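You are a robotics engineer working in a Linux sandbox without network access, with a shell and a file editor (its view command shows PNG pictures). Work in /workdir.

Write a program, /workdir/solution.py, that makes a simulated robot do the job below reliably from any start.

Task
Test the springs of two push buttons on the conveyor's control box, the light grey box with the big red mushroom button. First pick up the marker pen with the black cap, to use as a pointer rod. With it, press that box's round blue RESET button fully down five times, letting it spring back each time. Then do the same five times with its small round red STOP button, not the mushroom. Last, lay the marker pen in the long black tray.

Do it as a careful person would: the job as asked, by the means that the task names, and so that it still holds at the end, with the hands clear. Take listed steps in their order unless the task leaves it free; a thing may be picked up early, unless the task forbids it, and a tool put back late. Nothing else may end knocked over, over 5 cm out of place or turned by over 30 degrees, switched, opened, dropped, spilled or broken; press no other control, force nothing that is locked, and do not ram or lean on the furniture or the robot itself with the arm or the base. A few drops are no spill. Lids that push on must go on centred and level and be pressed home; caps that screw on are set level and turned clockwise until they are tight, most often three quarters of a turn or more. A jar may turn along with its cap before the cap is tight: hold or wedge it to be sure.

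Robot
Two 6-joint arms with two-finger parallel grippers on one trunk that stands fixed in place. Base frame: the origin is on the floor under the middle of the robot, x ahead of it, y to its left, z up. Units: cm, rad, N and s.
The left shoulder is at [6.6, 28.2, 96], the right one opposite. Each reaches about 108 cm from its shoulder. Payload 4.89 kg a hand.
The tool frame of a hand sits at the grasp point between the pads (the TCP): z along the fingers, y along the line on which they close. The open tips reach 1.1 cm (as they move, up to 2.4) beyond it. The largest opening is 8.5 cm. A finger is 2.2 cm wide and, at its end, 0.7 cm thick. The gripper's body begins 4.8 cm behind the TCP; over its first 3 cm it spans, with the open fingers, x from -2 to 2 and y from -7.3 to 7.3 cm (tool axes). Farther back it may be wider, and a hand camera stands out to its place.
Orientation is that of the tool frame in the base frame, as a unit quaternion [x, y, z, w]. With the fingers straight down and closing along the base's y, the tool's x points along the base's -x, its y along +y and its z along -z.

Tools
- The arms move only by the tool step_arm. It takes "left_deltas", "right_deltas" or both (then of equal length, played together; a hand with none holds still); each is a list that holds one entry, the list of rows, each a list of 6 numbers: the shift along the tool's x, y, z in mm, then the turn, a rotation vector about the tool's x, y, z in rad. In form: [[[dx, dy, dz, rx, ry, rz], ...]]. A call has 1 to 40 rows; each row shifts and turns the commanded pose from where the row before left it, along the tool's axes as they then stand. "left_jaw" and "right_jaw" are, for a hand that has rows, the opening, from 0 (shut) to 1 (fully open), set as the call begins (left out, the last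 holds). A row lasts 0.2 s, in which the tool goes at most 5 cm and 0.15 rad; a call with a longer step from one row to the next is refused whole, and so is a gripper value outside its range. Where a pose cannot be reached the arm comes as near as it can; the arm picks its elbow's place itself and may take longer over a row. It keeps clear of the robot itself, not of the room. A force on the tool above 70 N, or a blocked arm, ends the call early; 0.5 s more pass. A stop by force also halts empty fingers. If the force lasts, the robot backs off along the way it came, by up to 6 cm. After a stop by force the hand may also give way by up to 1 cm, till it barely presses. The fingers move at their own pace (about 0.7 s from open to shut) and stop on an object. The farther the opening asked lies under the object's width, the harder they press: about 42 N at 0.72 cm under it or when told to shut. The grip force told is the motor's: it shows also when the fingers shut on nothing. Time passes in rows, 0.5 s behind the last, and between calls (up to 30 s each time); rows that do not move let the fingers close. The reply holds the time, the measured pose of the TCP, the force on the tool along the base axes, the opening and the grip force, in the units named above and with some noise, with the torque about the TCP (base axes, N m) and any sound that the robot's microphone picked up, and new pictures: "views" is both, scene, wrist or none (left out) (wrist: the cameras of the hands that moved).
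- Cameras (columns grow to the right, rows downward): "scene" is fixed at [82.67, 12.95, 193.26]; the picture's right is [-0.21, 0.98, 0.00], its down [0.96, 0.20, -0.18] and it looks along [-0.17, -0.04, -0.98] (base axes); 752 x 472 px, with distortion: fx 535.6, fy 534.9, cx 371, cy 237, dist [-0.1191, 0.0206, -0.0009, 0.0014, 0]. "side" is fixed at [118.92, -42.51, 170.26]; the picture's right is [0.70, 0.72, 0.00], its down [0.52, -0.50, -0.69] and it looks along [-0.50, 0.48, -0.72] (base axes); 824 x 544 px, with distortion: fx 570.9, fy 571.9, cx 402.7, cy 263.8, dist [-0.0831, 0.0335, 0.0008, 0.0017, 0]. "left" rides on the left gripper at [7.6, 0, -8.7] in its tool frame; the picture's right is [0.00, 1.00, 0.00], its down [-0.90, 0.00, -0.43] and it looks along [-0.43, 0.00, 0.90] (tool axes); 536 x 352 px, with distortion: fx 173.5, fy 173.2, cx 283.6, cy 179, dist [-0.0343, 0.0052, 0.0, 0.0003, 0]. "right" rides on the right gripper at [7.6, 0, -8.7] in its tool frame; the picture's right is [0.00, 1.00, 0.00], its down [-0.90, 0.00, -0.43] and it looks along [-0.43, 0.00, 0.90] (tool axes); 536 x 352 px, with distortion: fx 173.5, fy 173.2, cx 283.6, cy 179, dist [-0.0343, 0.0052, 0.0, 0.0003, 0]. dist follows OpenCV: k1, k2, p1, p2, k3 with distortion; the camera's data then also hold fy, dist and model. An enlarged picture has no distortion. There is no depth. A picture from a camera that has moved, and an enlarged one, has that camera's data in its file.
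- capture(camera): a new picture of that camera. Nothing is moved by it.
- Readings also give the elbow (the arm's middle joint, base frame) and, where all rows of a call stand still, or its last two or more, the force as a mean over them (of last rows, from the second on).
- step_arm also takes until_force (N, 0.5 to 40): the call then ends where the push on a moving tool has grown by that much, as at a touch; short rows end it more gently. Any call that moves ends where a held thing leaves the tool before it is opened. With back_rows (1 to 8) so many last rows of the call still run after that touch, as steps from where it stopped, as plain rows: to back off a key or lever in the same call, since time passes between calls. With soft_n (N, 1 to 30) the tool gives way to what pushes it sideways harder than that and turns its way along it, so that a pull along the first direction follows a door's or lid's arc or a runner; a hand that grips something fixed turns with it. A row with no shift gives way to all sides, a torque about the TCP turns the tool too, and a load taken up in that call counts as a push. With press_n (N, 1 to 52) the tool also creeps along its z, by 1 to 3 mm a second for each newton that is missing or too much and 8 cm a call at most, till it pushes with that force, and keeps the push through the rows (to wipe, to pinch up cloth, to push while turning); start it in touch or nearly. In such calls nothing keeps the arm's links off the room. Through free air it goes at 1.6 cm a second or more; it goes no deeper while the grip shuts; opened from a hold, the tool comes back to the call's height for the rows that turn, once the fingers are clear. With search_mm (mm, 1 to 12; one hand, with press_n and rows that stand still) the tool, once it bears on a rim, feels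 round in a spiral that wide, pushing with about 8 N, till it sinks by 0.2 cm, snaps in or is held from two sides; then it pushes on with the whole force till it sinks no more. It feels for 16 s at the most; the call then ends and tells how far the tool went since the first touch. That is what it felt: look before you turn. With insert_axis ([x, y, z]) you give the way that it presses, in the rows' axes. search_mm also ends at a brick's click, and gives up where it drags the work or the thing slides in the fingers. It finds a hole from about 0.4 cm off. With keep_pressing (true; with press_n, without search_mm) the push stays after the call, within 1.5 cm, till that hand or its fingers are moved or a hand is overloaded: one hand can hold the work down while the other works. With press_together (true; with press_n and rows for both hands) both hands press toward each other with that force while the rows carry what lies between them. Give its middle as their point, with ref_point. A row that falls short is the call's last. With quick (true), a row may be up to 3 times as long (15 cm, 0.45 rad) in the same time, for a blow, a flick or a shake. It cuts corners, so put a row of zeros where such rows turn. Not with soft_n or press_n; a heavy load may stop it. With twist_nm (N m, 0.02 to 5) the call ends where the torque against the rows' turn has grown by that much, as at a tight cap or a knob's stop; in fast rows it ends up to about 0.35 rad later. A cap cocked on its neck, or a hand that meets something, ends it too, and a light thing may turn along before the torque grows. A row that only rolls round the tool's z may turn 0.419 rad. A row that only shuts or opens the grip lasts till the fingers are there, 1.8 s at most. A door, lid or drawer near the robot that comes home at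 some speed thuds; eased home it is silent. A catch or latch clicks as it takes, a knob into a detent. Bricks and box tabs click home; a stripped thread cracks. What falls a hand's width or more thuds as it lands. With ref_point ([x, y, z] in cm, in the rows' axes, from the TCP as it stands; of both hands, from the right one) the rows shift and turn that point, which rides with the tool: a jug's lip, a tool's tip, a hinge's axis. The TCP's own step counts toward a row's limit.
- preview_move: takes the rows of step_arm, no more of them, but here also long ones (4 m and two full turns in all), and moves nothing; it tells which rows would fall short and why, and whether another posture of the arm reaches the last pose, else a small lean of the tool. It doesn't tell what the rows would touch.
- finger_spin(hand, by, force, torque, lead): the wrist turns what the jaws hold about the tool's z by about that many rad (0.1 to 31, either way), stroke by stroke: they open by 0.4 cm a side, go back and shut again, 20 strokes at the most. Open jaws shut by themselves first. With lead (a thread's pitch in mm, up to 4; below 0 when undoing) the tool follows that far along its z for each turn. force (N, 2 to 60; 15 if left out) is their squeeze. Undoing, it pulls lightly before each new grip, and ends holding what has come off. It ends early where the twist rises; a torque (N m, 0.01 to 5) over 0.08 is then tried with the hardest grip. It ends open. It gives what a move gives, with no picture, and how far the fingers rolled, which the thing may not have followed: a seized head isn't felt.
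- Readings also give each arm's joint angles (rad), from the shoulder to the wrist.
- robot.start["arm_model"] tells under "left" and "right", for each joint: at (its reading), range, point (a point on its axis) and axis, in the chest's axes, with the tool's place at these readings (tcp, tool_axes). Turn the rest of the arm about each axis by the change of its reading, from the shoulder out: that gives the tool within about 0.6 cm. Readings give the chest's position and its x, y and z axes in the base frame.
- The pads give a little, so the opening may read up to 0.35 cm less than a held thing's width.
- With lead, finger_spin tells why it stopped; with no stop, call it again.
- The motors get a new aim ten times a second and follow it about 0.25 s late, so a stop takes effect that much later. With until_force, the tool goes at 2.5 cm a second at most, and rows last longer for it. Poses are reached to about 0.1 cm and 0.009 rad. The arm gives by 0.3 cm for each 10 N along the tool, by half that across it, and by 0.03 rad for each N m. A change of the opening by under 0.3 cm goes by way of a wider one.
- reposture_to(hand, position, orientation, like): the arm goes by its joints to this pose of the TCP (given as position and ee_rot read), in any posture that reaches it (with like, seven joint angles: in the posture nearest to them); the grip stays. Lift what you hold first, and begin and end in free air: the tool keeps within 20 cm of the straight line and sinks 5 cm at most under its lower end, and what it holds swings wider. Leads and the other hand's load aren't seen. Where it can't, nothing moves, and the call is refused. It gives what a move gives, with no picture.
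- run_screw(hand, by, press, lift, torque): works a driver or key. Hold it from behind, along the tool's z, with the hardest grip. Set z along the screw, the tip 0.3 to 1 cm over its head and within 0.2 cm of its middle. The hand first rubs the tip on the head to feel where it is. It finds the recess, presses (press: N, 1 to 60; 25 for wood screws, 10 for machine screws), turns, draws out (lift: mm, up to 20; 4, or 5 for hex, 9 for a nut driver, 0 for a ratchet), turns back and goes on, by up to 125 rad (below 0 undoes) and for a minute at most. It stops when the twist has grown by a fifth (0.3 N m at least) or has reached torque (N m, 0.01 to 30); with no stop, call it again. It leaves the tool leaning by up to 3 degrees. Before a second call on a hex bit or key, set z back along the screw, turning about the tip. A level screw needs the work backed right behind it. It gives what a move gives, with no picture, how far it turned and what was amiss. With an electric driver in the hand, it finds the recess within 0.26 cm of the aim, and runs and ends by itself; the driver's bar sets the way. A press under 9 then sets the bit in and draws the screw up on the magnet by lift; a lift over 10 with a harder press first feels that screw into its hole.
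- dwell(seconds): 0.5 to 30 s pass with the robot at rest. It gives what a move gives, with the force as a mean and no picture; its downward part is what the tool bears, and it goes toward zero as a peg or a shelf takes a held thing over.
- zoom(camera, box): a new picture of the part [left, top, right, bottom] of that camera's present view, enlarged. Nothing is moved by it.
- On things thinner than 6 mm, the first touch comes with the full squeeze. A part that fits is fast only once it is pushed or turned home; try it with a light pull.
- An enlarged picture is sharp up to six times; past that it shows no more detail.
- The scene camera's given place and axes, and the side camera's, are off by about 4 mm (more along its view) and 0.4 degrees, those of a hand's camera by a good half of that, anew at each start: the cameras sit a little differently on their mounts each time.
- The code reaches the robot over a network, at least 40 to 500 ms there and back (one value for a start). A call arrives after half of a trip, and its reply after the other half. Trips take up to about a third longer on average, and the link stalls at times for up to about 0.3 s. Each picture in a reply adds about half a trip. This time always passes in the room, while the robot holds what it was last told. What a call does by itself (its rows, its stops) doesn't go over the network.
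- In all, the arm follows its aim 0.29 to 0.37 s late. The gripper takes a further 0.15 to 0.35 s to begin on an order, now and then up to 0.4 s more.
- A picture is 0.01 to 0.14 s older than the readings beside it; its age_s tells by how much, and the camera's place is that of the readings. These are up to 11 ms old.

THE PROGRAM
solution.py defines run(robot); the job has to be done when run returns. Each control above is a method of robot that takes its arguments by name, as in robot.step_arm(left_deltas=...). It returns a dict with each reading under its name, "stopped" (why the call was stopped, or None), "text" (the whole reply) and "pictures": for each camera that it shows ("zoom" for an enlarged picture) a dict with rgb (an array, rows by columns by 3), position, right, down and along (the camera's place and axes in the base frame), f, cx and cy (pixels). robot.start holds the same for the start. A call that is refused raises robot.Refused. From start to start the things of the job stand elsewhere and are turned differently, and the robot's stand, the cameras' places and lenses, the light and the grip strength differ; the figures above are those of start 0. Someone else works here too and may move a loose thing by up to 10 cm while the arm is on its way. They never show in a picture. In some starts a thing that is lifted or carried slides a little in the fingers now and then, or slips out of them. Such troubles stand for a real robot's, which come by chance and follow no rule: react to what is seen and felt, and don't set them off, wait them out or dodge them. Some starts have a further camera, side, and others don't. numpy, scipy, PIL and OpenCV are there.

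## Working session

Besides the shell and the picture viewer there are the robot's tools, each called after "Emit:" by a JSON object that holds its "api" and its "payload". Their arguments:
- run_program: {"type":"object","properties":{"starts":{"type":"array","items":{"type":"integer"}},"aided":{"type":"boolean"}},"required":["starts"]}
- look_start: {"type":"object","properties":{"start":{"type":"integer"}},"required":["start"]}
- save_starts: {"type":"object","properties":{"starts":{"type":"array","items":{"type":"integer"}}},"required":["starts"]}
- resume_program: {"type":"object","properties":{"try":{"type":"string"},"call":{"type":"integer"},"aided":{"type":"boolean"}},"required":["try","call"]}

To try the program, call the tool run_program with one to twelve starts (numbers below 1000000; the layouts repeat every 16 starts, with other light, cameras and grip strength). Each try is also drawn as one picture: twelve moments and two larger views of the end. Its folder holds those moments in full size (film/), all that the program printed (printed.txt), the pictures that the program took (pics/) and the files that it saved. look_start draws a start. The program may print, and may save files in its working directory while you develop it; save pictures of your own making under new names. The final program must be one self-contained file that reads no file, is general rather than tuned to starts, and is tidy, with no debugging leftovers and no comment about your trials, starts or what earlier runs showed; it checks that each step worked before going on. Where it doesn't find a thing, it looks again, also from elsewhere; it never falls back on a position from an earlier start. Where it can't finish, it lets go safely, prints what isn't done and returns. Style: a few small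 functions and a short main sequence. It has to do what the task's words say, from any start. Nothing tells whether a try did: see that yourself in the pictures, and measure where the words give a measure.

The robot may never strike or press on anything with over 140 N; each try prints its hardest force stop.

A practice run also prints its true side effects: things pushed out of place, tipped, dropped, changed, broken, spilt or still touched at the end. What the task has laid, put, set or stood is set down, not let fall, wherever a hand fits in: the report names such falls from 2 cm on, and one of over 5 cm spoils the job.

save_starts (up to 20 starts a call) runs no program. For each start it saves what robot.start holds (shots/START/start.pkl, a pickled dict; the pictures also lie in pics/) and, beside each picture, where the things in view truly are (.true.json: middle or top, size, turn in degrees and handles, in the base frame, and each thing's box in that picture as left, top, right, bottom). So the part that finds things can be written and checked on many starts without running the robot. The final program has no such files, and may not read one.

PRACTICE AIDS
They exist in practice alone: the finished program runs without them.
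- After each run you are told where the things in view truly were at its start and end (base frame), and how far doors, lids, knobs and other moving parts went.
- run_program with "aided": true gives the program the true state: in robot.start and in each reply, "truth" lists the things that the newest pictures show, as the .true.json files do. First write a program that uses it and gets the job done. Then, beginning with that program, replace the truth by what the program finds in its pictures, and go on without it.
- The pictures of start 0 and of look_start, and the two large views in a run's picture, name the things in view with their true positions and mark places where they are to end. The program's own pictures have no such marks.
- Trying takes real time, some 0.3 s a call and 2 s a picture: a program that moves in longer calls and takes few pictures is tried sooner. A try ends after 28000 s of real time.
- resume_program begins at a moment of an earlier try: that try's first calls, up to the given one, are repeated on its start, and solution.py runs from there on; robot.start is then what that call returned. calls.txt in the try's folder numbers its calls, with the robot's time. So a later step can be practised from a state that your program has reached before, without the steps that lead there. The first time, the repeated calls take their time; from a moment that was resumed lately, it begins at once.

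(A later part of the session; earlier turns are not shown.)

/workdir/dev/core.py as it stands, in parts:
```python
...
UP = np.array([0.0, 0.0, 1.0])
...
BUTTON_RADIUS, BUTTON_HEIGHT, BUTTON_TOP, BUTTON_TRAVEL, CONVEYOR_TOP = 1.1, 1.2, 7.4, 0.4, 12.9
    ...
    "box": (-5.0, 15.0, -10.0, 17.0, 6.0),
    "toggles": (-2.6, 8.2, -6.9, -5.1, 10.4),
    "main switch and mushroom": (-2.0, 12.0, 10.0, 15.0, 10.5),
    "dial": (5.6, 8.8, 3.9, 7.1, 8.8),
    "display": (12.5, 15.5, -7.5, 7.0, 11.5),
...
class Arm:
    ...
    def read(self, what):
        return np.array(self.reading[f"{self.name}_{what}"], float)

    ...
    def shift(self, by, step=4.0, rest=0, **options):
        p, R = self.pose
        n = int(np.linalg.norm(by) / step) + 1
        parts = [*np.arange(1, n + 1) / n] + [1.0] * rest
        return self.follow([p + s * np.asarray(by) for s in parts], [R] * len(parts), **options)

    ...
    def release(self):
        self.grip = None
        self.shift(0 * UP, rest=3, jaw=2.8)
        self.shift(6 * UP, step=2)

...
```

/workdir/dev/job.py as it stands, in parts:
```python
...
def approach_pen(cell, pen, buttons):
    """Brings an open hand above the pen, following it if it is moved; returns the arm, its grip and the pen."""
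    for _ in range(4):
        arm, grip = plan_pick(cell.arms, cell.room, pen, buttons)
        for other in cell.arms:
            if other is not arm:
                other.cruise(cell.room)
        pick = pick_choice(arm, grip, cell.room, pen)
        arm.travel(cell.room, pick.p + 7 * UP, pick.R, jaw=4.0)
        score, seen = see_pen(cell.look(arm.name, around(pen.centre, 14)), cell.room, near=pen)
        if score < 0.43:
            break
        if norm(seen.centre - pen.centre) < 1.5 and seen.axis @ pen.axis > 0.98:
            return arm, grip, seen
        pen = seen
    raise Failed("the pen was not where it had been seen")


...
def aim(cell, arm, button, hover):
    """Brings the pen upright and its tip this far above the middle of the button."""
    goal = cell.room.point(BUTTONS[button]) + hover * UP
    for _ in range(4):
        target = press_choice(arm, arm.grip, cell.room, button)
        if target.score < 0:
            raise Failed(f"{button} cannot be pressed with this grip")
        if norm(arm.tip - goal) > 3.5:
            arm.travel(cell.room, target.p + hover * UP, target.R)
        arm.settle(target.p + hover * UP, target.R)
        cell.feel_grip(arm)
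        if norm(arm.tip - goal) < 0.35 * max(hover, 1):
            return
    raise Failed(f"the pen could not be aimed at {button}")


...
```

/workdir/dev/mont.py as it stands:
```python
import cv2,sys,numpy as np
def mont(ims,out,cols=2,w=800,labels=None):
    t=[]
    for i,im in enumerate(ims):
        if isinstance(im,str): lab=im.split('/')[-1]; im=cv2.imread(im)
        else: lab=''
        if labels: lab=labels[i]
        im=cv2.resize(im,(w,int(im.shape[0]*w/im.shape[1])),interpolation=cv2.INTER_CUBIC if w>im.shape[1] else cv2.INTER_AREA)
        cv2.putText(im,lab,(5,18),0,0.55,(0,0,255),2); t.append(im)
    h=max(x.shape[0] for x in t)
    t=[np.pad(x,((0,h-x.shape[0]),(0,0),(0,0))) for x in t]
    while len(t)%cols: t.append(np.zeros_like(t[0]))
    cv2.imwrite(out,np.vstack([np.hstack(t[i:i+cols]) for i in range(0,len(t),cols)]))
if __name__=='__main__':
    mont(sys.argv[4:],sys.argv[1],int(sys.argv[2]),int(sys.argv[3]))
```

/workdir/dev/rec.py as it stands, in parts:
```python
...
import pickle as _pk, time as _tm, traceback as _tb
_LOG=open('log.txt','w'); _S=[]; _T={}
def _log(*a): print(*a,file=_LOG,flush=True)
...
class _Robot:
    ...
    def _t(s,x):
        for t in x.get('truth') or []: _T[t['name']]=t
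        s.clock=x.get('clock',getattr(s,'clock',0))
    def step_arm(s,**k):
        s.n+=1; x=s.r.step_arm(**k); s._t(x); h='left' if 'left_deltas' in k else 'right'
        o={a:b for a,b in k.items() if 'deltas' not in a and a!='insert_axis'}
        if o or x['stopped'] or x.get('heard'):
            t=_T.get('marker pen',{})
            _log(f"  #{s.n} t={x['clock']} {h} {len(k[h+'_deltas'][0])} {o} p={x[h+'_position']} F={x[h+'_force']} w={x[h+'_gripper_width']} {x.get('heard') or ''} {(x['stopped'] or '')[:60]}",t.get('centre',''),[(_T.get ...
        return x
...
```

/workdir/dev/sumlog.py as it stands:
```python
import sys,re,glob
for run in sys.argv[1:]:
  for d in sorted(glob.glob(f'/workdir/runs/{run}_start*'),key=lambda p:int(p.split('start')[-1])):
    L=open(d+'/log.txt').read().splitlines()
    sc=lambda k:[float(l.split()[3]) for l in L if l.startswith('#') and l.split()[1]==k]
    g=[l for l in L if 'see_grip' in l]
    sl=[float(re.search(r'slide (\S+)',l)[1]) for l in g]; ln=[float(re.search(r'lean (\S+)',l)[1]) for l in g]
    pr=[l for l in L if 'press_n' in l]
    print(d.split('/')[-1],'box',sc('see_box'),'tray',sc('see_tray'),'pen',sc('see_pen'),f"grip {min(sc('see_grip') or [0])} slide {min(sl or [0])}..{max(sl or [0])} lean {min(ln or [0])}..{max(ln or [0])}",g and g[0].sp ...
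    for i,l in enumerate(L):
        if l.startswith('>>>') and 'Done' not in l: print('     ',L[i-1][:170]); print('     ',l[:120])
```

```bash
cd /workdir; python dev/sumlog.py 015; sed -n 9,24p runs/015_start21/log.txt | cut -c1-200; tail -9 runs/015_start27/log.txt | cut -c1-220
```

```text
015_start16 box [0.77, 0.91, 0.81] tray [0.71, 0.34, 0.71] pen [0.69, 0.74, 0.62] grip 0.35 slide -0.02..0.15 lean 40.1..41.1 left  end 1 presses 10 clicks 10
015_start17 box [0.85, 0.88, 0.8] tray [0.65, 0.63, 0.66] pen [0.71, 0.65, 0.65] grip 0.36 slide 0.02..0.12 lean 38.5..39.6 left  end 1 presses 10 clicks 10
015_start18 box [0.79, 0.91, 0.84] tray [0.72, 0.38, 0.72] pen [0.71, 0.73, 0.73] grip 0.35 slide 0.1..0.8 lean 38.4..40.3 left  end 1 presses 10 clicks 10
015_start19 box [0.83, 0.88, 0.8] tray [0.45, 0.52, 0.46] pen [0.75, 0.74, 0.7] grip 0.34 slide -0.07..0.05 lean 35.4..39.5 right  end 1 presses 10 clicks 10
015_start20 box [0.86, 0.89, 0.82] tray [0.62, 0.28, 0.59] pen [0.73, 0.76, 0.65] grip 0.35 slide 0.13..0.33 lean 40.0..41.2 right  end 1 presses 10 clicks 10
015_start21 box [0.77, 0.86, 0.81] tray [0.72, 0.72, 0.66, 0.72] pen [0.69, 0.67, 0.65, 0.72, 0.62] grip 0.32 slide -0.14..0.17 lean 33.5..48.6 left end -1 presses 10 clicks 10
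      #30 see_grip left 0.45 err along 0.36 back -0.27 y 0.18 tilt est 88.5 true 90 yaw 140.0 | slide 0.13 lean 48.5 end -1 (0.8s)
      >>> Trying again: the pen could not be aimed at RESET
015_start22 box [0.88, 0.92, 0.84] tray [0.77, 0.64, 0.77] pen [0.71, 0.7, 0.75] grip 0.32 slide 0.12..0.35 lean 39.2..39.9 left  end 1 presses 10 clicks 10
015_start23 box [0.88, 0.91, 0.85] tray [0.61, 0.54, 0.62] pen [0.55, 0.71, 0.62] grip 0.33 slide -0.17..-0.06 lean 36.2..39.5 left  end 1 presses 10 clicks 10
015_start24 box [0.86, 0.89, 0.82] tray [0.45, 0.47, 0.47] pen [0.74, 0.75, 0.69] grip 0.32 slide -0.03..0.09 lean 40.5..41.7 left  end 1 presses 10 clicks 10
015_start25 box [0.72, 0.92, 0.83] tray [0.66, 0.6, 0.65] pen [0.61, 0.65, 0.71] grip 0.35 slide 0.09..0.3 lean 39.5..40.6 right  end 1 presses 10 clicks 10
015_start26 box [0.91, 0.91, 0.84] tray [0.77, 0.63, 0.77] pen [0.71, 0.73, 0.73] grip 0.35 slide 0.3..0.36 lean 37.7..39.9 right  end 1 presses 10 clicks 10
015_start27 box [0.87, 0.9, 0.85] tray [0.69, 0.43, 0.68] pen [0.7, 0.71, 0.69] grip 0.36 slide -0.02..0.32 lean 38.0..39.8 left  end 1 presses 10 clicks 10
  #17 t=66.5 left 4 {'left_jaw': 0.0} p=[67.38, 9.57, 82.46] F=[-0.1, -0.6, 0.7] w=1.69   [67.4, 10.2, 80.9] 
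#18 see_grip left 0.38 err along 0.18 back -0.09 y 0.10 tilt est 0.7 true 1 yaw -100.0 | slide -0.11 lean 46.8 end -1 (1.9s)
#22 see_grip left 0.42 err along 0.35 back -0.25 y 0.14 tilt est 88.4 true 91 yaw 151.0 | slide 0.12 lean 48.4 end -1 (1.2s)
#24 see_grip left 0.32 err along 0.15 back -0.16 y 0.17 tilt est 88.2 true 89 yaw 19.0 | slide -0.13 lean 46.7 end -1 (0.6s)
#26 see_grip left 0.44 err along 0.34 back -0.24 y 0.12 tilt est 87.9 true 91 yaw 146.0 | slide 0.09 lean 48.6 end -1 (0.7s)
#28 see_grip left 0.32 err along 0.12 back -0.15 y 0.18 tilt est 88.3 true 89 yaw 16.0 | slide -0.14 lean 46.9 end -1 (1.5s)
#30 see_grip left 0.45 err along 0.36 back -0.27 y 0.18 tilt est 88.5 true 90 yaw 140.0 | slide 0.13 lean 48.5 end -1 (0.8s)
>>> Trying again: the pen could not be aimed at RESET
  #33 t=101.1 left 34 {'until_force': 3} p=[64.92, 16.9, 82.44] F=[-0.4, 0.6, 0.5] w=1.69  stopped in row 22 (left hand): the force on the tool changed [65.2, 16.3, 80.9] 
  #34 t=103.2 left 4 {'left_jaw': 0.32941176470588235} p=[64.92, 16.89, 82.44] F=[0.1, -0.1, -0.3] w=2.77   [65.2, 16.2, 80.9] 
#37 see_tray scene 0.72 err [-0.06, 0.11, -0.36] -0.0 at [72.2, -20.4, 79.6] 57 (6.8s)
#38 see_pen scene 0.65 err [-0.09, 0.1, -0.36] 1.4 pitch -0.0 true [65.2, 16.2, 80.9] 100.0 0 at [65.1, 16.3, 80.5] [-0.2, 0.98, -0.0] (8.8s)
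  #39 t=130.5 left 22 {'left_jaw': 0.47058823529411764} p=[65.43, 15.8, 89.37] F=[0.4, 0.1, 0.4] w=3.94   [65.2, 16.2, 80.9] 
#40 see_pen left 0.72 err [-0.25, 0.29, -0.36] -0.0 pitch 0.0 true [65.2, 16.2, 80.9] 100.0 0 at [64.9, 16.5, 80.5] [-0.17, 0.98, 0.0] (2.5s)
  #42 t=139.7 left 34 {'until_force': 4} p=[65.04, 15.75, 82.49] F=[0.0, 0.4, 0.7] w=3.94  stopped in row 23 (left hand): the force on the tool changed [65.2, 16.2, 80.9] 
  #44 t=143.1 left 4 {'left_jaw': 0.0} p=[65.03, 15.76, 82.69] F=[-0.3, 0.4, 0.3] w=1.7   [65.1, 16.2, 80.9] 
  #65 t=156.2 left 7 {'press_n': 9} p=[82.06, 21.03, 94.5] F=[-0.4, 0.0, 8.5] w=1.7 click  [83.9, 21.2, 93.7] [-0.0, 0.4]
#68 see_grip left 0.41 err along 0.15 back 0.08 y -0.11 tilt est 88.7 true 91 yaw 28.0 | slide 0.30 lean 39.2 end 1 (0.6s)
  #69 t=162.6 left 7 {'press_n': 9} p=[81.98, 21.01, 94.52] F=[-0.5, 0.3, 9.1] w=1.7 click  [83.9, 21.1, 93.7] [-0.0, 0.4]
#74 see_tray left 0.43 err [-0.34, -0.34, -0.13] 1.1 at [86.6, -12.1, 79.9] 99 (2.2s)
  #76 t=183.1 left 31 {'until_force': 3} p=[84.75, -11.22, 83.17] F=[0.6, -0.1, 1.3] w=1.7  stopped in row 22 (left hand): the force on the tool changed [85.3, -11.9, 81.3] 
  #77 t=185.4 left 4 {'left_jaw': 0.32941176470588235} p=[84.73, -11.19, 83.23] F=[-0.4, -1.0, 2.7] w=2.77   [85.0, -12.0, 81.3] 
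#80 see_tray scene 0.68 err [-0.41, -0.01, -0.13] 0.0 at [86.0, -12.0, 79.9] 98 (4.3s)
#81 see_pen scene 0.69 err [0.14, -0.06, -0.13] -0.0 pitch 0.0 true [85.0, -12.0, 81.3] -70.0 0 at [85.1, -12.1, 81.2] [0.34, -0.94, 0.0] (7.7s)
>>> Done.
```

```bash
cd /workdir; python - <<'E'
def sub(p,a,b):
    s=open(p).read(); assert s.count(a)==1,(p,a,s.count(a)); open(p,'w').write(s.replace(a,b))
J='/workdir/dev/job.py'; C='/workdir/dev/core.py'; P='/workdir/dev/plan.py'; R='/workdir/dev/rec.py'
sub(J,'''    for _ in range(4):
        target = press_choice''','''    for tolerance in (0.35, 0.5, 0.65, 0.8):
        target = press_choice''')
sub(J,'< 0.35 * max(hover, 1):','< tolerance * hover:')
sub(C,'self.shift(0 * UP, rest=3, jaw=2.8)','self.shift(0.3 * UP, rest=3, jaw=2.8)')
sub(C,'''    "toggles": (-2.6, 8.2, -6.9, -5.1, 10.4),
    "main switch and mushroom": (-2.0, 12.0, 10.0, 15.0, 10.5),
''','''    "stop and start": (-1.1, 1.1, -1.1, 6.6, BUTTON_TOP),
    "reset": (6.1, 8.3, -1.1, 1.1, BUTTON_TOP),
    "direction toggle": (-2.6, 0.7, -6.9, -5.1, 10.4),
    "shuttle toggle": (4.9, 8.2, -6.9, -5.1, 10.4),
    "main switch and mushroom": (-2.0, 12.0, 10.0, 15.0, 10.5),
''')
sub(R,'''    def step_arm(s,**k):
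        s.n+=1;''','''    def inject(s,k):
        h='left' if 'left_deltas' in k else 'right'; rows=k[h+'_deltas'][0]
        if k.get(h+'_jaw')==0: s.held=True; s.long=0; s.pressed=0
        if 'press_n' in k: s.pressed+=1; return
        if not s.held or s.done or len(k)>1: return
        stage,f=s.plan
        if stage=='carry' and len(rows)>10 or stage=='press' and s.pressed>=1+int(f*9) or stage=='tray' and s.pressed>=10 and len(rows)>8:
            s.done=True; n=max(1,int(len(rows)*(0.6+0.4*f if stage=='carry' else f if stage=='tray' else 1)))
            s.r.step_arm(**{h+'_deltas':[rows[:n]]})
            s.r.step_arm(**{h+'_deltas':[[[0]*6]*3],h+'_jaw':0.4})
            x=s.r.step_arm(**{h+'_deltas':[[[0]*6]*4],h+'_jaw':0.0}); s._t(x)
            _log('>>> INJECTED',stage,round(f,2),x[h+'_position'],x[h+'_gripper_width']); return x
    def step_arm(s,**k):
        if _INJECT:
            if not hasattr(s,'plan'):
                g=np.random.default_rng(int(s.start['pictures']['scene']['rgb'].sum())); s.plan=(g.choice(_INJECT),g.random()); s.held=s.done=False; s.pressed=0
            x=s.inject(k)
            if x: return x
        s.n+=1;''')
sub(R,"_LOG=open(","_INJECT=[]\n_LOG=open(")
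E
cat > dev/build.sh <<'E'
cd /workdir/dev; if [ "$1" = final ]; then cat core.py plan.py vision.py job.py > ../solution.py; else cat core.py plan.py vision.py job.py rec.py > ../solution.py; fi
if [ "$1" = inject ]; then sed -i "s/^_INJECT=\[\]/_INJECT='$2'.split(',')/" ../solution.py; fi
python -m py_compile ../solution.py && wc -l ../solution.py
E
sh dev/build.sh inject carry,press,tray
```

```text
930 ../solution.py
```

Emit:
{"api": "run_program", "payload": {"starts": [28,29,30,31,32,33,34,35], "aided": true}}

```text
start 28: the program ran to its end; ended at 253 s after 98 calls; force stops 0; side effects: none; picture: runs/016_start28/film.png
truly, at the start (base frame, cm): marker pen middle [50.4, 25.9, 80.9], turned -40.0 degrees; reset button middle [81.2, 21.0, 86.8], slid to -0.0 (shut 0.0, open 0.4); belt stop button middle [74.0, 21.0, 86.8], slid to -0.0 (shut 0.0, open 0.4); black parts tray top [80.5, -11.2, 80.4], turned 144.0 degrees; main switch middle [74.5, 33.5, 87.4], turned to 90.0 degrees (shut 0.0, open 90.0); belt start button middle [74.0, 26.5, 86.8], slid to -0.0 (shut 0.0, open 0.4); kitchen scale tare button middle [71.4, 44.5, 81.9], slid to -0.0 (shut 0.0, open 0.2); belt direction switch middle [72.8, 15.0, 88.6], turned to -25.0 degrees (shut -25.0, open 25.0); emergency stop button middle [83.5, 33.5, 88.9], slid to 0.0 (shut 0.0, open 0.8); belt speed dial middle [81.2, 26.5, 87.2], turned to 90.0 degrees (shut 0.0, open 180.0); shuttle switch middle [80.3, 15.0, 88.6], turned to -25.0 degrees (shut -25.0, open 25.0)
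truly, at the end (base frame, cm): marker pen middle [75.3, -8.0, 81.3], turned -59.0 degrees; reset button middle [81.2, 21.0, 86.8], slid to -0.0 (shut 0.0, open 0.4); belt stop button middle [74.0, 21.0, 86.8], slid to -0.0 (shut 0.0, open 0.4); black parts tray top [80.5, -11.2, 80.4], turned 144.0 degrees; radio module middle [53.9, -40.0, 81.5], turned -90.0 degrees
truly, parts that move: reset button slides from 0 (shut) to 4 (open) mm: -0 at the start, -0 to 4 on the way, -0 at the end; belt stop button slides from 0 (shut) to 4 (open) mm: -0 at the start, -0 to 4 on the way, -0 at the end; main switch turns from 0 (shut) to 90 (open) degrees: 90 at the start, 90 to 90 on the way, 90 at the end; belt start button slides from 0 (shut) to 4 (open) mm: -0 at the start, -0 to -0 on the way, -0 at the end; kitchen scale tare button slides from 0 (shut) to 2 (open) mm: -0 at the start, -0 to -0 on the way, -0 at the end; belt direction switch turns from -25 (shut) to 25 (open) degrees: -25 at the start, -25 to -25 on the way, -25 at the end; emergency stop button slides from 0 (shut) to 8 (open) mm: 0 at the start, 0 to 0 on the way, 0 at the end; belt speed dial turns from 0 (shut) to 180 (open) degrees: 90 at the start, 90 to 90 on the way, 90 at the end
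Trying again: the fingers did not close on the pen
Done.

start 29: the program ran to its end; ended at 193 s after 87 calls; force stops 0; side effects: none; picture: runs/016_start29/film.png
truly, at the start (base frame, cm): marker pen middle [55.0, -1.1, 80.9], turned -171.0 degrees; reset button middle [91.2, 11.0, 86.8], slid to -0.0 (shut 0.0, open 0.4); belt stop button middle [84.0, 11.0, 86.8], slid to -0.0 (shut 0.0, open 0.4); black parts tray top [78.4, -22.9, 80.4], turned -39.0 degrees; main switch middle [84.5, 23.5, 87.4], turned to 90.0 degrees (shut 0.0, open 90.0); parts tray middle [78.4, -22.9, 81.1], turned -39.0 degrees; kitchen scale tare button middle [81.4, 34.5, 81.9], slid to -0.0 (shut 0.0, open 0.2); belt start button middle [84.0, 16.5, 86.8], slid to -0.0 (shut 0.0, open 0.4); radio module middle [53.6, -50.0, 81.5], turned -90.0 degrees; emergency stop button middle [93.5, 23.5, 88.9], slid to 0.0 (shut 0.0, open 0.8); belt direction switch middle [82.8, 5.0, 88.6], turned to -25.0 degrees (shut -25.0, open 25.0)
truly, at the end (base frame, cm): marker pen middle [78.2, -23.1, 81.3], turned -63.0 degrees; reset button middle [91.2, 11.0, 86.8], slid to -0.0 (shut 0.0, open 0.4); belt stop button middle [84.0, 11.0, 86.8], slid to -0.0 (shut 0.0, open 0.4); black parts tray top [78.4, -22.9, 80.4], turned -39.0 degrees; radio module middle [53.6, -50.0, 81.5], turned -90.0 degrees
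truly, parts that move: reset button slides from 0 (shut) to 4 (open) mm: -0 at the start, -0 to 4 on the way, -0 at the end; belt stop button slides from 0 (shut) to 4 (open) mm: -0 at the start, -0 to 4 on the way, -0 at the end; main switch turns from 0 (shut) to 90 (open) degrees: 90 at the start, 90 to 90 on the way, 90 at the end; kitchen scale tare button slides from 0 (shut) to 2 (open) mm: -0 at the start, -0 to -0 on the way, -0 at the end; belt start button slides from 0 (shut) to 4 (open) mm: -0 at the start, -0 to -0 on the way, -0 at the end; emergency stop button slides from 0 (shut) to 8 (open) mm: 0 at the start, 0 to 0 on the way, 0 at the end; belt direction switch turns from -25 (shut) to 25 (open) degrees: -25 at the start, -25 to -25 on the way, -25 at the end; shuttle switch turns from -25 (shut) to 25 (open) degrees: -25 at the start, -25 to -25 on the way, -25 at the end
Done.

start 30: the program ran to its end; ended at 438 s after 95 calls; force stops 0; side effects: marker was dropped, not set down; marker pen was let fall 13 cm into its place; picture: runs/016_start30/film.png
truly, at the start (base frame, cm): marker pen middle [60.5, 14.0, 80.9], turned -57.0 degrees; reset button middle [81.2, 16.0, 86.8], slid to -0.0 (shut 0.0, open 0.4); belt stop button middle [74.0, 16.0, 86.8], slid to -0.0 (shut 0.0, open 0.4); black parts tray top [67.9, -22.8, 80.4], turned 62.0 degrees; parts tray middle [67.9, -22.8, 81.1], turned 62.0 degrees; belt direction switch middle [72.8, 10.0, 88.6], turned to -25.0 degrees (shut -25.0, open 25.0); shuttle switch middle [80.3, 10.0, 88.6], turned to -25.0 degrees (shut -25.0, open 25.0); main switch middle [74.5, 28.5, 87.4], turned to 90.0 degrees (shut 0.0, open 90.0); belt start button middle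 [74.0, 21.5, 86.8], slid to -0.0 (shut 0.0, open 0.4)
truly, at the end (base frame, cm): marker pen middle [82.2, 19.5, 87.8], turned -112.0 degrees; reset button middle [81.2, 16.0, 86.8], slid to -0.0 (shut 0.0, open 0.4); belt stop button middle [74.0, 16.0, 86.8], slid to -0.0 (shut 0.0, open 0.4); black parts tray top [67.9, -22.8, 80.4], turned 62.0 degrees; radio module middle [46.5, -45.0, 81.5], turned -90.0 degrees
truly, parts that move: reset button slides from 0 (shut) to 4 (open) mm: -0 at the start, -0 to -0 on the way, -0 at the end; belt stop button slides from 0 (shut) to 4 (open) mm: -0 at the start, -0 to -0 on the way, -0 at the end; belt direction switch turns from -25 (shut) to 25 (open) degrees: -25 at the start, -25 to -25 on the way, -25 at the end; shuttle switch turns from -25 (shut) to 25 (open) degrees: -25 at the start, -25 to -25 on the way, -25 at the end; main switch turns from 0 (shut) to 90 (open) degrees: 90 at the start, 90 to 90 on the way, 90 at the end; belt start button slides from 0 (shut) to 4 (open) mm: -0 at the start, -0 to -0 on the way, -0 at the end; belt speed dial turns from 0 (shut) to 180 (open) degrees: 90 at the start, 90 to 90 on the way, 90 at the end; emergency stop button slides from 0 (shut) to 8 (open) mm: 0 at the start, 0 to 0 on the way, 0 at the end
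Trying again: the pen slipped out of the fingers
Trying again: the fingers met something above the pen
Trying again: the fingers met something above the pen
Trying again: the fingers met something above the pen
Trying again: the fingers met something above the pen
Trying again: the fingers met something above the pen
Trying again: the fingers met something above the pen
Trying again: the fingers met something above the pen
Trying again: the fingers met something above the pen
Trying again: the fingers met something above the pen
Not done: presses left ['RESET', 'RESET', 'RESET', 'RESET', 'RESET', 'STOP', 'STOP', 'STOP', 'STOP', 'STOP']; the pen was not seen to lie in the tray.

start 31: the program ran to its end; ended at 387 s after 124 calls; force stops 0; side effects: none; picture: runs/016_start31/film.png
truly, at the start (base frame, cm): marker pen middle [57.7, -16.5, 80.9], turned 61.0 degrees; reset button middle [91.2, 11.0, 86.8], slid to -0.0 (shut 0.0, open 0.4); belt stop button middle [84.0, 11.0, 86.8], slid to -0.0 (shut 0.0, open 0.4); black parts tray top [90.9, -19.3, 80.4], turned -23.0 degrees
truly, at the end (base frame, cm): marker pen middle [102.2, -19.3, 90.8], turned 79.0 degrees; reset button middle [91.2, 11.0, 86.8], slid to -0.0 (shut 0.0, open 0.4); belt stop button middle [84.0, 11.0, 86.8], slid to -0.0 (shut 0.0, open 0.4); black parts tray top [90.9, -19.3, 80.4], turned -23.0 degrees
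truly, parts that move: reset button slides from 0 (shut) to 4 (open) mm: -0 at the start, -0 to 4 on the way, -0 at the end; belt stop button slides from 0 (shut) to 4 (open) mm: -0 at the start, -0 to 4 on the way, -0 at the end; belt direction switch turns from -25 (shut) to 25 (open) degrees: -25 at the start, -25 to -25 on the way, -25 at the end; belt start button slides from 0 (shut) to 4 (open) mm: -0 at the start, -0 to -0 on the way, -0 at the end; shuttle switch turns from -25 (shut) to 25 (open) degrees: -25 at the start, -25 to -25 on the way, -25 at the end; belt speed dial turns from 0 (shut) to 180 (open) degrees: 90 at the start, 90 to 90 on the way, 90 at the end; main switch turns from 0 (shut) to 90 (open) degrees: 90 at the start, 90 to 90 on the way, 90 at the end; emergency stop button slides from 0 (shut) to 8 (open) mm: 0 at the start, 0 to 0 on the way, 0 at the end
Trying again: the pen slipped out of the fingers
Trying again: the pen did not come to rest where it should
Trying again: the pen slipped out of the fingers
Trying again: the pen lies where no hand can take it
Trying again: the pen lies where no hand can take it
Trying again: the pen lies where no hand can take it
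Trying again: the pen lies where no hand can take it
Trying again: the pen lies where no hand can take it
Trying again: the pen lies where no hand can take it
Trying again: the pen lies where no hand can take it
Not done: presses left []; the pen was not seen to lie in the tray.

start 32: the program ran to its end; ended at 246 s after 112 calls; force stops 0; side effects: none; picture: runs/016_start32/film.png
truly, at the start (base frame, cm): marker pen middle [66.4, 18.2, 80.9], turned 37.0 degrees; reset button middle [91.2, 16.0, 86.8], slid to -0.0 (shut 0.0, open 0.4); belt stop button middle [84.0, 16.0, 86.8], slid to -0.0 (shut 0.0, open 0.4); black parts tray top [84.0, -19.9, 80.4], turned 127.0 degrees
truly, at the end (base frame, cm): marker pen middle [83.5, -20.2, 81.3], turned -52.0 degrees; reset button middle [91.2, 16.0, 86.8], slid to -0.0 (shut 0.0, open 0.4); belt stop button middle [84.0, 16.0, 86.8], slid to -0.0 (shut 0.0, open 0.4); black parts tray top [84.0, -19.9, 80.4], turned 127.0 degrees; radio module middle [55.4, -45.0, 81.5], turned -90.0 degrees
truly, parts that move: reset button slides from 0 (shut) to 4 (open) mm: -0 at the start, -0 to 4 on the way, -0 at the end; belt stop button slides from 0 (shut) to 4 (open) mm: -0 at the start, -0 to 4 on the way, -0 at the end; belt direction switch turns from -25 (shut) to 25 (open) degrees: -25 at the start, -25 to -25 on the way, -25 at the end; belt start button slides from 0 (shut) to 4 (open) mm: -0 at the start, -0 to -0 on the way, -0 at the end; shuttle switch turns from -25 (shut) to 25 (open) degrees: -25 at the start, -25 to -25 on the way, -25 at the end; belt speed dial turns from 0 (shut) to 180 (open) degrees: 90 at the start, 90 to 90 on the way, 90 at the end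; main switch turns from 0 (shut) to 90 (open) degrees: 90 at the start, 90 to 90 on the way, 90 at the end; emergency stop button slides from 0 (shut) to 8 (open) mm: 0 at the start, 0 to 0 on the way, 0 at the end
Done.

start 33: the program ran to its end; ended at 240 s after 95 calls; force stops 0; side effects: none; picture: runs/016_start33/film.png
truly, at the start (base frame, cm): marker pen middle [64.7, 20.6, 80.9], turned -145.0 degrees; reset button middle [91.2, 16.0, 86.8], slid to -0.0 (shut 0.0, open 0.4); belt stop button middle [84.0, 16.0, 86.8], slid to -0.0 (shut 0.0, open 0.4); black parts tray top [63.6, -16.2, 80.4], turned 79.0 degrees
truly, at the end (base frame, cm): marker pen middle [64.0, -16.5, 81.3], turned 79.0 degrees; reset button middle [91.2, 16.0, 86.8], slid to -0.0 (shut 0.0, open 0.4); belt stop button middle [84.0, 16.0, 86.8], slid to -0.0 (shut 0.0, open 0.4); black parts tray top [63.6, -16.2, 80.4], turned 79.0 degrees
truly, parts that move: reset button slides from 0 (shut) to 4 (open) mm: -0 at the start, -0 to 4 on the way, -0 at the end; belt stop button slides from 0 (shut) to 4 (open) mm: -0 at the start, -0 to 4 on the way, -0 at the end; belt direction switch turns from -25 (shut) to 25 (open) degrees: -25 at the start, -25 to -25 on the way, -25 at the end; belt start button slides from 0 (shut) to 4 (open) mm: -0 at the start, -0 to -0 on the way, -0 at the end; shuttle switch turns from -25 (shut) to 25 (open) degrees: -25 at the start, -25 to -25 on the way, -25 at the end; main switch turns from 0 (shut) to 90 (open) degrees: 90 at the start, 90 to 90 on the way, 90 at the end; belt speed dial turns from 0 (shut) to 180 (open) degrees: 90 at the start, 90 to 90 on the way, 90 at the end; emergency stop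 button slides from 0 (shut) to 8 (open) mm: 0 at the start, 0 to 0 on the way, 0 at the end
Trying again: the fingers met something above the pen
Done.

start 34: the program ran to its end; ended at 767 s after 158 calls; force stops 0; side effects: marker was dropped, not set down; marker pen was let fall 9 cm into its place; picture: runs/016_start34/film.png
truly, at the start (base frame, cm): marker pen middle [47.8, 2.3, 80.9], turned 69.0 degrees; reset button middle [86.2, 21.0, 86.8], slid to -0.0 (shut 0.0, open 0.4); belt stop button middle [79.0, 21.0, 86.8], slid to -0.0 (shut 0.0, open 0.4); black parts tray top [76.4, -19.7, 80.4], turned 119.0 degrees; main switch middle [79.5, 33.5, 87.4], turned to 90.0 degrees (shut 0.0, open 90.0); belt start button middle [79.0, 26.5, 86.8], slid to -0.0 (shut 0.0, open 0.4); kitchen scale tare button middle [76.4, 44.5, 81.9], slid to -0.0 (shut 0.0, open 0.2); belt direction switch middle [77.8, 15.0, 88.6], turned to -25.0 degrees (shut -25.0, open 25.0); emergency stop button middle [88.5, 33.5, 88.9], slid to 0.0 (shut 0.0, open 0.8); belt speed dial middle [86.2, 26.5, 87.2], turned to 90.0 degrees (shut 0.0, open 180.0); kitchen scale middle [85.0, 50.0, 80.9], turned -90.0 degrees
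truly, at the end (base frame, cm): marker pen middle [83.7, 20.5, 92.7], turned -7.0 degrees; reset button middle [86.2, 21.0, 86.8], slid to -0.0 (shut 0.0, open 0.4); belt stop button middle [79.0, 21.0, 86.8], slid to -0.0 (shut 0.0, open 0.4); black parts tray top [76.4, -19.7, 80.4], turned 119.0 degrees; radio module middle [52.8, -40.0, 81.5], turned -90.0 degrees
truly, parts that move: reset button slides from 0 (shut) to 4 (open) mm: -0 at the start, -0 to -0 on the way, -0 at the end; belt stop button slides from 0 (shut) to 4 (open) mm: -0 at the start, -0 to -0 on the way, -0 at the end; main switch turns from 0 (shut) to 90 (open) degrees: 90 at the start, 90 to 90 on the way, 90 at the end; belt start button slides from 0 (shut) to 4 (open) mm: -0 at the start, -0 to -0 on the way, -0 at the end; kitchen scale tare button slides from 0 (shut) to 2 (open) mm: -0 at the start, -0 to -0 on the way, -0 at the end; belt direction switch turns from -25 (shut) to 25 (open) degrees: -25 at the start, -25 to -25 on the way, -25 at the end; emergency stop button slides from 0 (shut) to 8 (open) mm: 0 at the start, 0 to 0 on the way, 0 at the end; belt speed dial turns from 0 (shut) to 180 (open) degrees: 90 at the start, 90 to 90 on the way, 90 at the end
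Trying again: the pen slipped out of the fingers
Trying again: the pen was not found
Trying again: the pen was not found
Trying again: the pen was not found
Trying again: the pen was not found
Trying again: the pen was not found
Trying again: the pen was not found
Trying again: the pen was not found
Trying again: the pen was not found
Trying again: the pen was not found
Not done: presses left ['RESET', 'RESET', 'RESET', 'RESET', 'RESET', 'STOP', 'STOP', 'STOP', 'STOP', 'STOP']; the pen was not seen to lie in the tray.

start 35: the program ran to its end; ended at 308 s after 112 calls; force stops 0; side effects: none; picture: runs/016_start35/film.png
truly, at the start (base frame, cm): marker pen middle [65.2, -28.5, 80.9], turned -37.0 degrees; reset button middle [86.2, 21.0, 86.8], slid to -0.0 (shut 0.0, open 0.4); belt stop button middle [79.0, 21.0, 86.8], slid to -0.0 (shut 0.0, open 0.4); black parts tray top [96.1, -14.6, 93.2], turned 76.0 degrees; main switch middle [79.5, 33.5, 87.4], turned to 90.0 degrees (shut 0.0, open 90.0); belt start button middle [79.0, 26.5, 86.8], slid to -0.0 (shut 0.0, open 0.4); belt direction switch middle [77.8, 15.0, 88.6], turned to -25.0 degrees (shut -25.0, open 25.0)
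truly, at the end (base frame, cm): marker pen middle [96.1, -13.7, 93.9], turned 64.0 degrees; reset button middle [86.2, 21.0, 86.8], slid to -0.0 (shut 0.0, open 0.4); belt stop button middle [79.0, 21.0, 86.8], slid to -0.0 (shut 0.0, open 0.4); black parts tray top [96.1, -14.6, 93.2], turned 76.0 degrees
truly, parts that move: reset button slides from 0 (shut) to 4 (open) mm: -0 at the start, -0 to 4 on the way, -0 at the end; belt stop button slides from 0 (shut) to 4 (open) mm: -0 at the start, -0 to 4 on the way, -0 at the end; main switch turns from 0 (shut) to 90 (open) degrees: 90 at the start, 90 to 90 on the way, 90 at the end; belt start button slides from 0 (shut) to 4 (open) mm: -0 at the start, -0 to -0 on the way, -0 at the end; belt direction switch turns from -25 (shut) to 25 (open) degrees: -25 at the start, -25 to -25 on the way, -25 at the end; shuttle switch turns from -25 (shut) to 25 (open) degrees: -25 at the start, -25 to -25 on the way, -25 at the end; belt speed dial turns from 0 (shut) to 180 (open) degrees: 90 at the start, 90 to 90 on the way, 90 at the end; emergency stop button slides from 0 (shut) to 8 (open) mm: 0 at the start, 0 to 0 on the way, 0 at the end
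Trying again: the pen slipped out of the fingers
Trying again: the fingers met something above the pen
Trying again: the fingers met something above the pen
Done.
```

```bash
cd /workdir; for s in 28 29 30 31 32 33 34 35; do echo == $s; grep -h -A6 INJECTED runs/016_start$s/log.txt | grep -v see_tray | cut -c1-200; done; python dev/sumlog.py 016 | grep -v "^  "
```

```text
== 28
>>> INJECTED press 0.48 [79.62, 20.8, 95.23] 1.65
#61 see_grip right 0.40 err along -0.05 back -0.03 y -0.10 tilt est 89.3 true 92 yaw 6.0 | slide 0.34 lean 38.9 end 1 (1.3s)
#64 see_grip right 0.39 err along -0.05 back -0.03 y -0.12 tilt est 89.7 true 91 yaw -19.0 | slide 0.31 lean 38.7 end 1 (2.6s)
  #65 t=188.5 right 7 {'press_n': 9} p=[72.31, 20.73, 94.81] F=[1.3, -1.4, 9.0] w=1.65 click  [74.0, 20.9, 93.7] [-0.0, 0.4]
#69 see_grip right 0.40 err along -0.10 back -0.00 y -0.16 tilt est 89.6 true 91 yaw -19.0 | slide 0.33 lean 38.6 end 1 (2.3s)
  #70 t=196.0 right 7 {'press_n': 9} p=[72.23, 20.87, 94.78] F=[-0.3, -0.9, 10.1] w=1.65 click  [74.0, 21.0, 93.8] [-0.0, 0.4]
#73 see_grip right 0.40 err along -0.05 back -0.02 y -0.14 tilt est 89.7 true 91 yaw -17.0 | slide 0.27 lean 38.6 end 1 (2.6s)
== 29
>>> INJECTED press 0.87 [82.33, 10.83, 95.6] 1.68
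#65 see_grip left 0.31 err along -0.01 back -0.21 y -0.09 tilt est 89.7 true 91 yaw 13.0 | slide 0.79 lean 36.6 end 1 (0.9s)
#67 see_grip left 0.35 err along -0.03 back -0.24 y -0.16 tilt est 89.7 true 91 yaw -7.0 | slide 0.76 lean 36.5 end 1 (1.1s)
  #68 t=150.6 left 7 {'press_n': 9} p=[82.3, 10.84, 95.14] F=[0.1, 1.1, 8.7] w=1.68 click  [83.8, 11.0, 93.8] [-0.0, 0.4]
#71 see_grip left 0.35 err along 0.01 back -0.18 y -0.17 tilt est 89.7 true 91 yaw 2.0 | slide 0.75 lean 36.7 end 1 (1.9s)
  #72 t=156.5 left 7 {'press_n': 9} p=[82.28, 10.82, 95.15] F=[-0.6, -0.6, 8.9] w=1.68 click  [83.8, 11.0, 93.8] [-0.0, 0.4]
== 30
>>> INJECTED carry 0.48 [76.59, 15.72, 104.53] 0.0
>>> Trying again: the pen slipped out of the fingers
#21 see_pen scene 0.64 err [0.07, 0.32, -1.33] -1.7 pitch 0.0 true [82.2, 19.5, 87.8] -112.0 57 at [82.3, 19.8, 86.5] [-0.4, -0.92, 0.0] (11.0s)
  #22 t=114.1 left 24 {'left_jaw': 0.47058823529411764} p=[82.09, 19.32, 95.3] F=[-0.4, 0.3, -0.1] w=4.0   [82.2, 19.5, 87.8] 
#23 see_pen left 0.67 err [-0.02, -0.1, -0.39] -0.5 pitch 5.3 true [82.2, 19.5, 87.8] -112.0 57 at [82.2, 19.4, 87.4] [-0.38, -0.92, 0.09] (1.9s)
  #25 t=121.8 left 34 {'until_force': 4} p=[81.98, 18.95, 90.42] F=[-1.6, -0.9, 0.3] w=4.0  stopped in row 16 (left hand): the force on the tool changed [82.2, 19.5, 87.8] 
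== 31
>>> INJECTED tray 0.84 [84.7, -15.42, 100.9] 0.01
>>> Trying again: the pen slipped out of the fingers
#82 see_pen scene 0.39 err [0.35, -0.07, -0.88] 5.5 pitch -0.0 true [85.2, -15.9, 81.4] -64.0 54 at [85.5, -16.0, 80.5] [0.52, -0.85, -0.0] (11.0s)
#83 see_pen side 0.30 err [8.18, -1.09, 12.42] 146.0 pitch 0.0 true [85.2, -15.9, 81.4] -64.0 54 at [93.4, -17.0, 93.8] [0.14, 0.99, 0.0] (5.1s)
#85 see_pen left 0.42 err [15.31, -2.51, 12.42] -168.2 pitch -0.0 true [85.2, -15.9, 81.4] -64.0 54 at [100.5, -18.4, 93.8] [-0.61, 0.79, -0.0] (6.5s)
#88 see_pen left 0.45 err [0.79, -0.53, -0.88] 5.1 pitch 0.0 true [85.2, -15.9, 81.4] -64.0 54 at [86.0, -16.4, 80.5] [0.52, -0.86, 0.0] (7.1s)
== 32
>>> INJECTED press 0.02 [89.65, 15.81, 94.72] 1.68
#29 see_grip left 0.35 err along -0.11 back -0.19 y -0.11 tilt est 88.1 true 92 yaw -4.0 | slide -0.24 lean 41.0 end 1 (1.4s)
#31 see_grip left 0.37 err along 0.05 back -0.03 y -0.19 tilt est 87.9 true 90 yaw -74.0 | slide -0.15 lean 38.9 end 1 (0.8s)
  #32 t=108.4 left 7 {'press_n': 9} p=[89.44, 15.84, 94.29] F=[0.4, 0.9, 9.6] w=1.68 click  [91.0, 15.9, 93.7] [0.4, -0.0]
#36 see_grip left 0.32 err along -0.12 back -0.25 y -0.12 tilt est 87.8 true 92 yaw -1.0 | slide -0.21 lean 41.3 end 1 (1.7s)
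#38 see_grip left 0.37 err along 0.02 back -0.08 y -0.16 tilt est 88.3 true 90 yaw -130.0 | slide -0.18 lean 39.7 end 1 (0.9s)
  #39 t=118.8 left 7 {'press_n': 9} p=[89.48, 15.84, 94.29] F=[0.2, -0.9, 8.9] w=1.68 click  [91.1, 16.0, 93.7] [0.4, -0.0]
== 33
>>> INJECTED press 0.91 [82.38, 15.77, 95.65] 1.7
#77 see_grip left 0.32 err along -0.07 back 0.06 y 0.13 tilt est 88.8 true 90 yaw -97.0 | slide 0.68 lean 40.0 end -1 (0.9s)
#79 see_grip left 0.25 err along -0.06 back 0.02 y 0.15 tilt est 89.5 true 89 yaw 9.0 | slide 0.72 lean 39.7 end -1 (1.6s)
  #80 t=202.5 left 7 {'press_n': 9} p=[82.15, 15.75, 95.25] F=[-0.7, 1.1, 8.3] w=1.7 click  [84.0, 15.6, 93.7] [-0.0, 0.4]
  #87 t=221.8 left 31 {'until_force': 3} p=[64.2, -14.99, 83.14] F=[0.8, -0.6, 0.9] w=1.7  stopped in row 23 (left hand): the force on the tool changed [64.0, -16.5, 81.3] 
  #88 t=223.5 left 4 {'left_jaw': 0.32941176470588235} p=[64.22, -14.97, 83.42] F=[0.1, -0.1, 0.2] w=2.77   [64.0, -16.5, 81.3] 
== 34
>>> INJECTED carry 0.66 [82.14, 19.7, 102.88] 0.0
>>> Trying again: the pen slipped out of the fingers
#22 see_pen scene 0.34 err [32.21, -67.32, -11.96] -178.9 pitch -0.0 true [83.7, 20.5, 92.7] -7.0 90 at [115.9, -46.8, 80.7] [-0.99, 0.1, -0.0] (7.8s)
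#23 see_pen side 0.33 err [2.44, -46.1, -1.96] 103.2 pitch -0.0 true [83.7, 20.5, 92.7] -7.0 90 at [86.1, -25.6, 90.7] [-0.11, 0.99, -0.0] (6.8s)
#25 see_pen left 0.20 err [9.2, 44.87, -11.96] 129.9 pitch -0.0 true [83.7, 20.5, 92.7] -7.0 90 at [92.9, 65.4, 80.7] [-0.54, 0.84, -0.0] (6.4s)
#28 see_pen left 0.28 err [2.68, -49.8, -1.96] -4.0 pitch 0.0 true [83.7, 20.5, 92.7] -7.0 90 at [86.4, -29.3, 90.7] [0.98, -0.19, 0.0] (4.8s)
== 35
>>> INJECTED tray 0.56 [87.99, -0.2, 102.41] 0.02
>>> Trying again: the pen slipped out of the fingers
#72 see_pen scene 0.49 err [-0.26, -0.45, -2.26] -4.8 pitch -0.0 true [87.7, -2.4, 93.3] 81.0 145 at [87.4, -2.8, 91.0] [0.24, 0.97, -0.0] (7.2s)
  #73 t=181.4 right 28 {'right_jaw': 0.47058823529411764} p=[87.22, -3.44, 99.92] F=[-0.6, 0.2, 0.0] w=4.01   [87.7, -2.4, 93.3] 
#74 see_pen right 0.45 err [-0.44, -0.29, -1.17] -0.1 pitch -8.3 true [87.7, -2.4, 93.3] 81.0 145 at [87.3, -2.7, 92.1] [0.16, 0.98, -0.15] (7.4s)
  #76 t=191.8 right 34 {'until_force': 4} p=[87.17, -3.1, 94.92] F=[-0.4, -0.3, 1.4] w=4.01  stopped in row 19 (right hand): the force on the tool change [87.7, -2.4, 93.3] 
016_start28 box [0.9, 0.91, 0.81] tray [0.57, 0.57, 0.26, 0.56] pen [0.69, 0.71, 0.71, 0.7, 0.6] grip 0.29 slide 0.21..0.34 lean 38.3..38.9 right  end 1 presses 10 clicks 10
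016_start29 box [0.73, 0.85, 0.77] tray [0.69, 0.45, 0.69] pen [0.7, 0.61, 0.67] grip 0.31 slide 0.15..0.79 lean 29.8..39.8 left  end 1 presses 10 clicks 10
016_start30 box [0.74, 0.88, 0.8] tray [0.74, 0.73, 0.74, 0.74, 0.73, 0.73, 0.73, 0.73, 0.73, 0.73] pen [0.57, 0.68, 0.64, 0.67, 0.64, 0.68, 0.64, 0.66, 0.64, 0.67, 0.64, 0.68, 0.64, 0.67, 0.64, 0.67, 0.64, 0.67, 0.64, 0.68] grip 0.35 slide -0.01..-0.01 lean 40.6..40.6 left  end 1 presses 0 clicks 0
016_start31 box [0.87, 0.9, 0.84] tray [0.55, 0.54, 0.3, 0.55, 0.56, 0.55, 0.56, 0.55, 0.55, 0.55] pen [0.67, 0.77, 0.39, 0.3, 0.42, 0.45, 0.56, 0.72, 0.71, 0.71, 0.71, 0.71, 0.71, 0.71] grip 0.22 slide -0.1..0.08 lean 36.6..41.3 left  end 1 presses 10 clicks 10
016_start32 box [0.86, 0.86, 0.8] tray [0.74, 0.35, 0.74] pen [0.76, 0.76, 0.65] grip 0.32 slide -0.3..0.23 lean 38.4..42.1 left  end 1 presses 10 clicks 10
016_start33 box [0.81, 0.89, 0.84] tray [0.74, 0.74, 0.62, 0.75] pen [0.77, 0.71, 0.76, 0.7, 0.68] grip 0.25 slide 0.05..0.72 lean 38.7..40.9 left end -1 presses 10 clicks 10
016_start34 box [0.82, 0.85, 0.79] tray [0.6, 0.6, 0.6, 0.6, 0.6, 0.6, 0.6, 0.6, 0.6, 0.6] pen [0.59, 0.71, 0.34, 0.33, 0.2, 0.28, 0.3, 0.42, 0.31, 0.34, 0.25, 0.31, 0.38, 0.38, 0.33, 0.34, 0.3, 0.33, 0.37, 0.4, 0.31, 0.34, 0.31, 0.35, 0.39, 0.37, 0.34, 0.34, 0.25, 0.32, 0.32, 0.39, 0.34, 0.34, 0.31, 0.34, 0.37, 0.37, 0.33, 0.34, 0.29, 0.33, 0.4, 0.38, 0.31, 0.34, 0.29, 0.32, 0.4, 0.39, 0.33, 0.34, 0.29, 0.36, 0.39, 0.39] grip 0.36 slide 0.12..0.12 lean 39.7..39.7 left  end 1 presses 0 clicks 0
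016_start35 box [0.85, 0.87, 0.8] tray [0.55, 0.55, 0.47, 0.55, 0.43, 0.55] pen [0.76, 0.7, 0.49, 0.45, 0.49, 0.47, 0.49, 0.48, 0.45, 0.69] grip 0.23 slide 0.14..0.27 lean 34.5..40.7 right  end 1 presses 10 clicks 10
```

```bash
cd /workdir; grep -A22 INJECTED runs/016_start31/log.txt | cut -c1-200; grep -m3 "see_box\|see_tray" runs/016_start31/log.txt; grep see_tray runs/016_start31/log.txt | head -3; python dev/mont.py dev/o1.png 2 750 runs/016_start30/pics/$(ls runs/016_start30/pics | grep png | sed -n 9p) runs/016_start34/film/$(ls runs/016_start34/film | tail -1) runs/016_start35/pics/$(ls runs/016_start35/pics | grep "^07[0-9].*png" | sed -n 3p) runs/016_start31/pics/$(ls runs/016_start31/pics | grep "^08[0-9].*png" | sed -n 1p); ls runs/016_start34/film
```

```text
>>> INJECTED tray 0.84 [84.7, -15.42, 100.9] 0.01
>>> Trying again: the pen slipped out of the fingers
#81 see_tray scene 0.54 err [8.24, 0.32, 12.52] -66.7 at [99.1, -19.0, 92.5] 90 (7.6s)
#82 see_pen scene 0.39 err [0.35, -0.07, -0.88] 5.5 pitch -0.0 true [85.2, -15.9, 81.4] -64.0 54 at [85.5, -16.0, 80.5] [0.52, -0.85, -0.0] (11.0s)
#83 see_pen side 0.30 err [8.18, -1.09, 12.42] 146.0 pitch 0.0 true [85.2, -15.9, 81.4] -64.0 54 at [93.4, -17.0, 93.8] [0.14, 0.99, 0.0] (5.1s)
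#85 see_pen left 0.42 err [15.31, -2.51, 12.42] -168.2 pitch -0.0 true [85.2, -15.9, 81.4] -64.0 54 at [100.5, -18.4, 93.8] [-0.61, 0.79, -0.0] (6.5s)
#88 see_pen left 0.45 err [0.79, -0.53, -0.88] 5.1 pitch 0.0 true [85.2, -15.9, 81.4] -64.0 54 at [86.0, -16.4, 80.5] [0.52, -0.86, 0.0] (7.1s)
  #90 t=246.7 right 27 {'right_jaw': 0.47058823529411764} p=[85.59, -15.6, 89.33] F=[-0.1, 0.5, -0.2] w=4.02   [85.2, -15.9, 81.4] 
#91 see_pen right 0.56 err [0.24, 0.1, -0.5] -0.9 pitch -0.2 true [85.2, -15.9, 81.4] -64.0 54 at [85.4, -15.8, 80.9] [0.42, -0.91, -0.0] (1.5s)
  #93 t=255.3 right 34 {'until_force': 4} p=[85.13, -15.19, 82.83] F=[-0.1, 0.3, 0.9] w=4.02  stopped in row 23 (right hand): the force on the tool change [85.2, -15.9, 81.4] 
  #95 t=258.9 right 4 {'right_jaw': 0.0} p=[85.17, -15.2, 83.03] F=[0.1, -0.4, -0.3] w=1.69   [85.4, -15.8, 81.4] 
#96 see_grip right 0.22 err along 0.02 back -0.18 y -0.05 tilt est 1.1 true 56 yaw -64.0 | slide -0.05 lean 41.1 end 1 (0.9s)
#100 see_tray right 0.30 err [8.65, -1.38, 12.52] -67.5 at [99.5, -20.7, 92.5] 89 (1.1s)
  #104 t=286.5 right 31 {'until_force': 3} p=[98.72, -19.38, 94.11] F=[-0.6, -0.1, -0.8] w=1.69   [99.2, -18.8, 92.6] 
>>> Trying again: the pen did not come to rest where it should
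  #106 t=291.1 right 23 {} p=[91.95, -19.75, 102.48] F=[1.0, -0.6, 0.1] w=0.01 thud stopped in row 10 (right hand): the held thing left the tool [102.2, -19.3, 90.8] 
>>> Trying again: the pen slipped out of the fingers
#108 see_tray scene 0.55 err [-0.13, -0.31, -0.38] -0.3 at [90.8, -19.6, 79.6] 157 (3.7s)
#109 see_pen scene 0.72 err [-0.07, -0.07, -0.28] -0.1 pitch -0.0 true [102.2, -19.3, 90.8] 79.0 54 at [102.1, -19.4, 90.5] [0.19, 0.98, -0.0] (4.9s)
>>> Trying again: the pen lies where no hand can take it
#110 see_tray scene 0.56 err [-0.12, -0.3, -0.38] -0.2 at [90.8, -19.6, 79.6] 157 (4.7s)
#111 see_pen scene 0.71 err [-0.08, -0.07, -0.28] -0.1 pitch -0.0 true [102.2, -19.3, 90.8] 79.0 54 at [102.1, -19.4, 90.5] [0.19, 0.98, -0.0] (3.9s)
>>> Trying again: the pen lies where no hand can take it
#3 see_box scene 0.87 err [0.92, -0.62, 1.2] yaw -0.0 at [84.92, 10.38, 81.2] (3.1s)
#5 see_box left 0.90 err [0.21, 0.07, -0.03] yaw 0.3 at [84.21, 11.07, 79.97] (1.3s)
#7 see_box left 0.84 err [-0.11, -0.39, -0.74] yaw -0.1 at [83.89, 10.61, 79.26] (1.5s)
#9 see_tray scene 0.55 err [-0.14, -0.29, -0.38] -0.1 at [90.8, -19.6, 79.6] 157 (6.5s)
#81 see_tray scene 0.54 err [8.24, 0.32, 12.52] -66.7 at [99.1, -19.0, 92.5] 90 (7.6s)
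#100 see_tray right 0.30 err [8.65, -1.38, 12.52] -67.5 at [99.5, -20.7, 92.5] 89 (1.1s)
00_0s.png
01_30s.png
02_63s.png
03_91s.png
04_135s.png
05_182s.png
06_240s.png
07_305s.png
08_404s.png
09_511s.png
10_632s.png
11_767s.pngTraceback (most recent call last):
  File "/workdir/dev/mont.py", line 15, in <module>
    mont(sys.argv[4:],sys.argv[1],int(sys.argv[2]),int(sys.argv[3]))
    ~~~~^^^^^^^^^^^^^^^^^^^^^^^^^^^^^^^^^^^^^^^^^^^^^^^^^^^^^^^^^^^^
  File "/workdir/dev/mont.py", line 8, in mont
    im=cv2.resize(im,(w,int(im.shape[0]*w/im.shape[1])),interpolation=cv2.INTER_CUBIC if w>im.shape[1] else cv2.INTER_AREA)
                            ^^^^^^^^
AttributeError: 'NoneType' object has no attribute 'shape'
```

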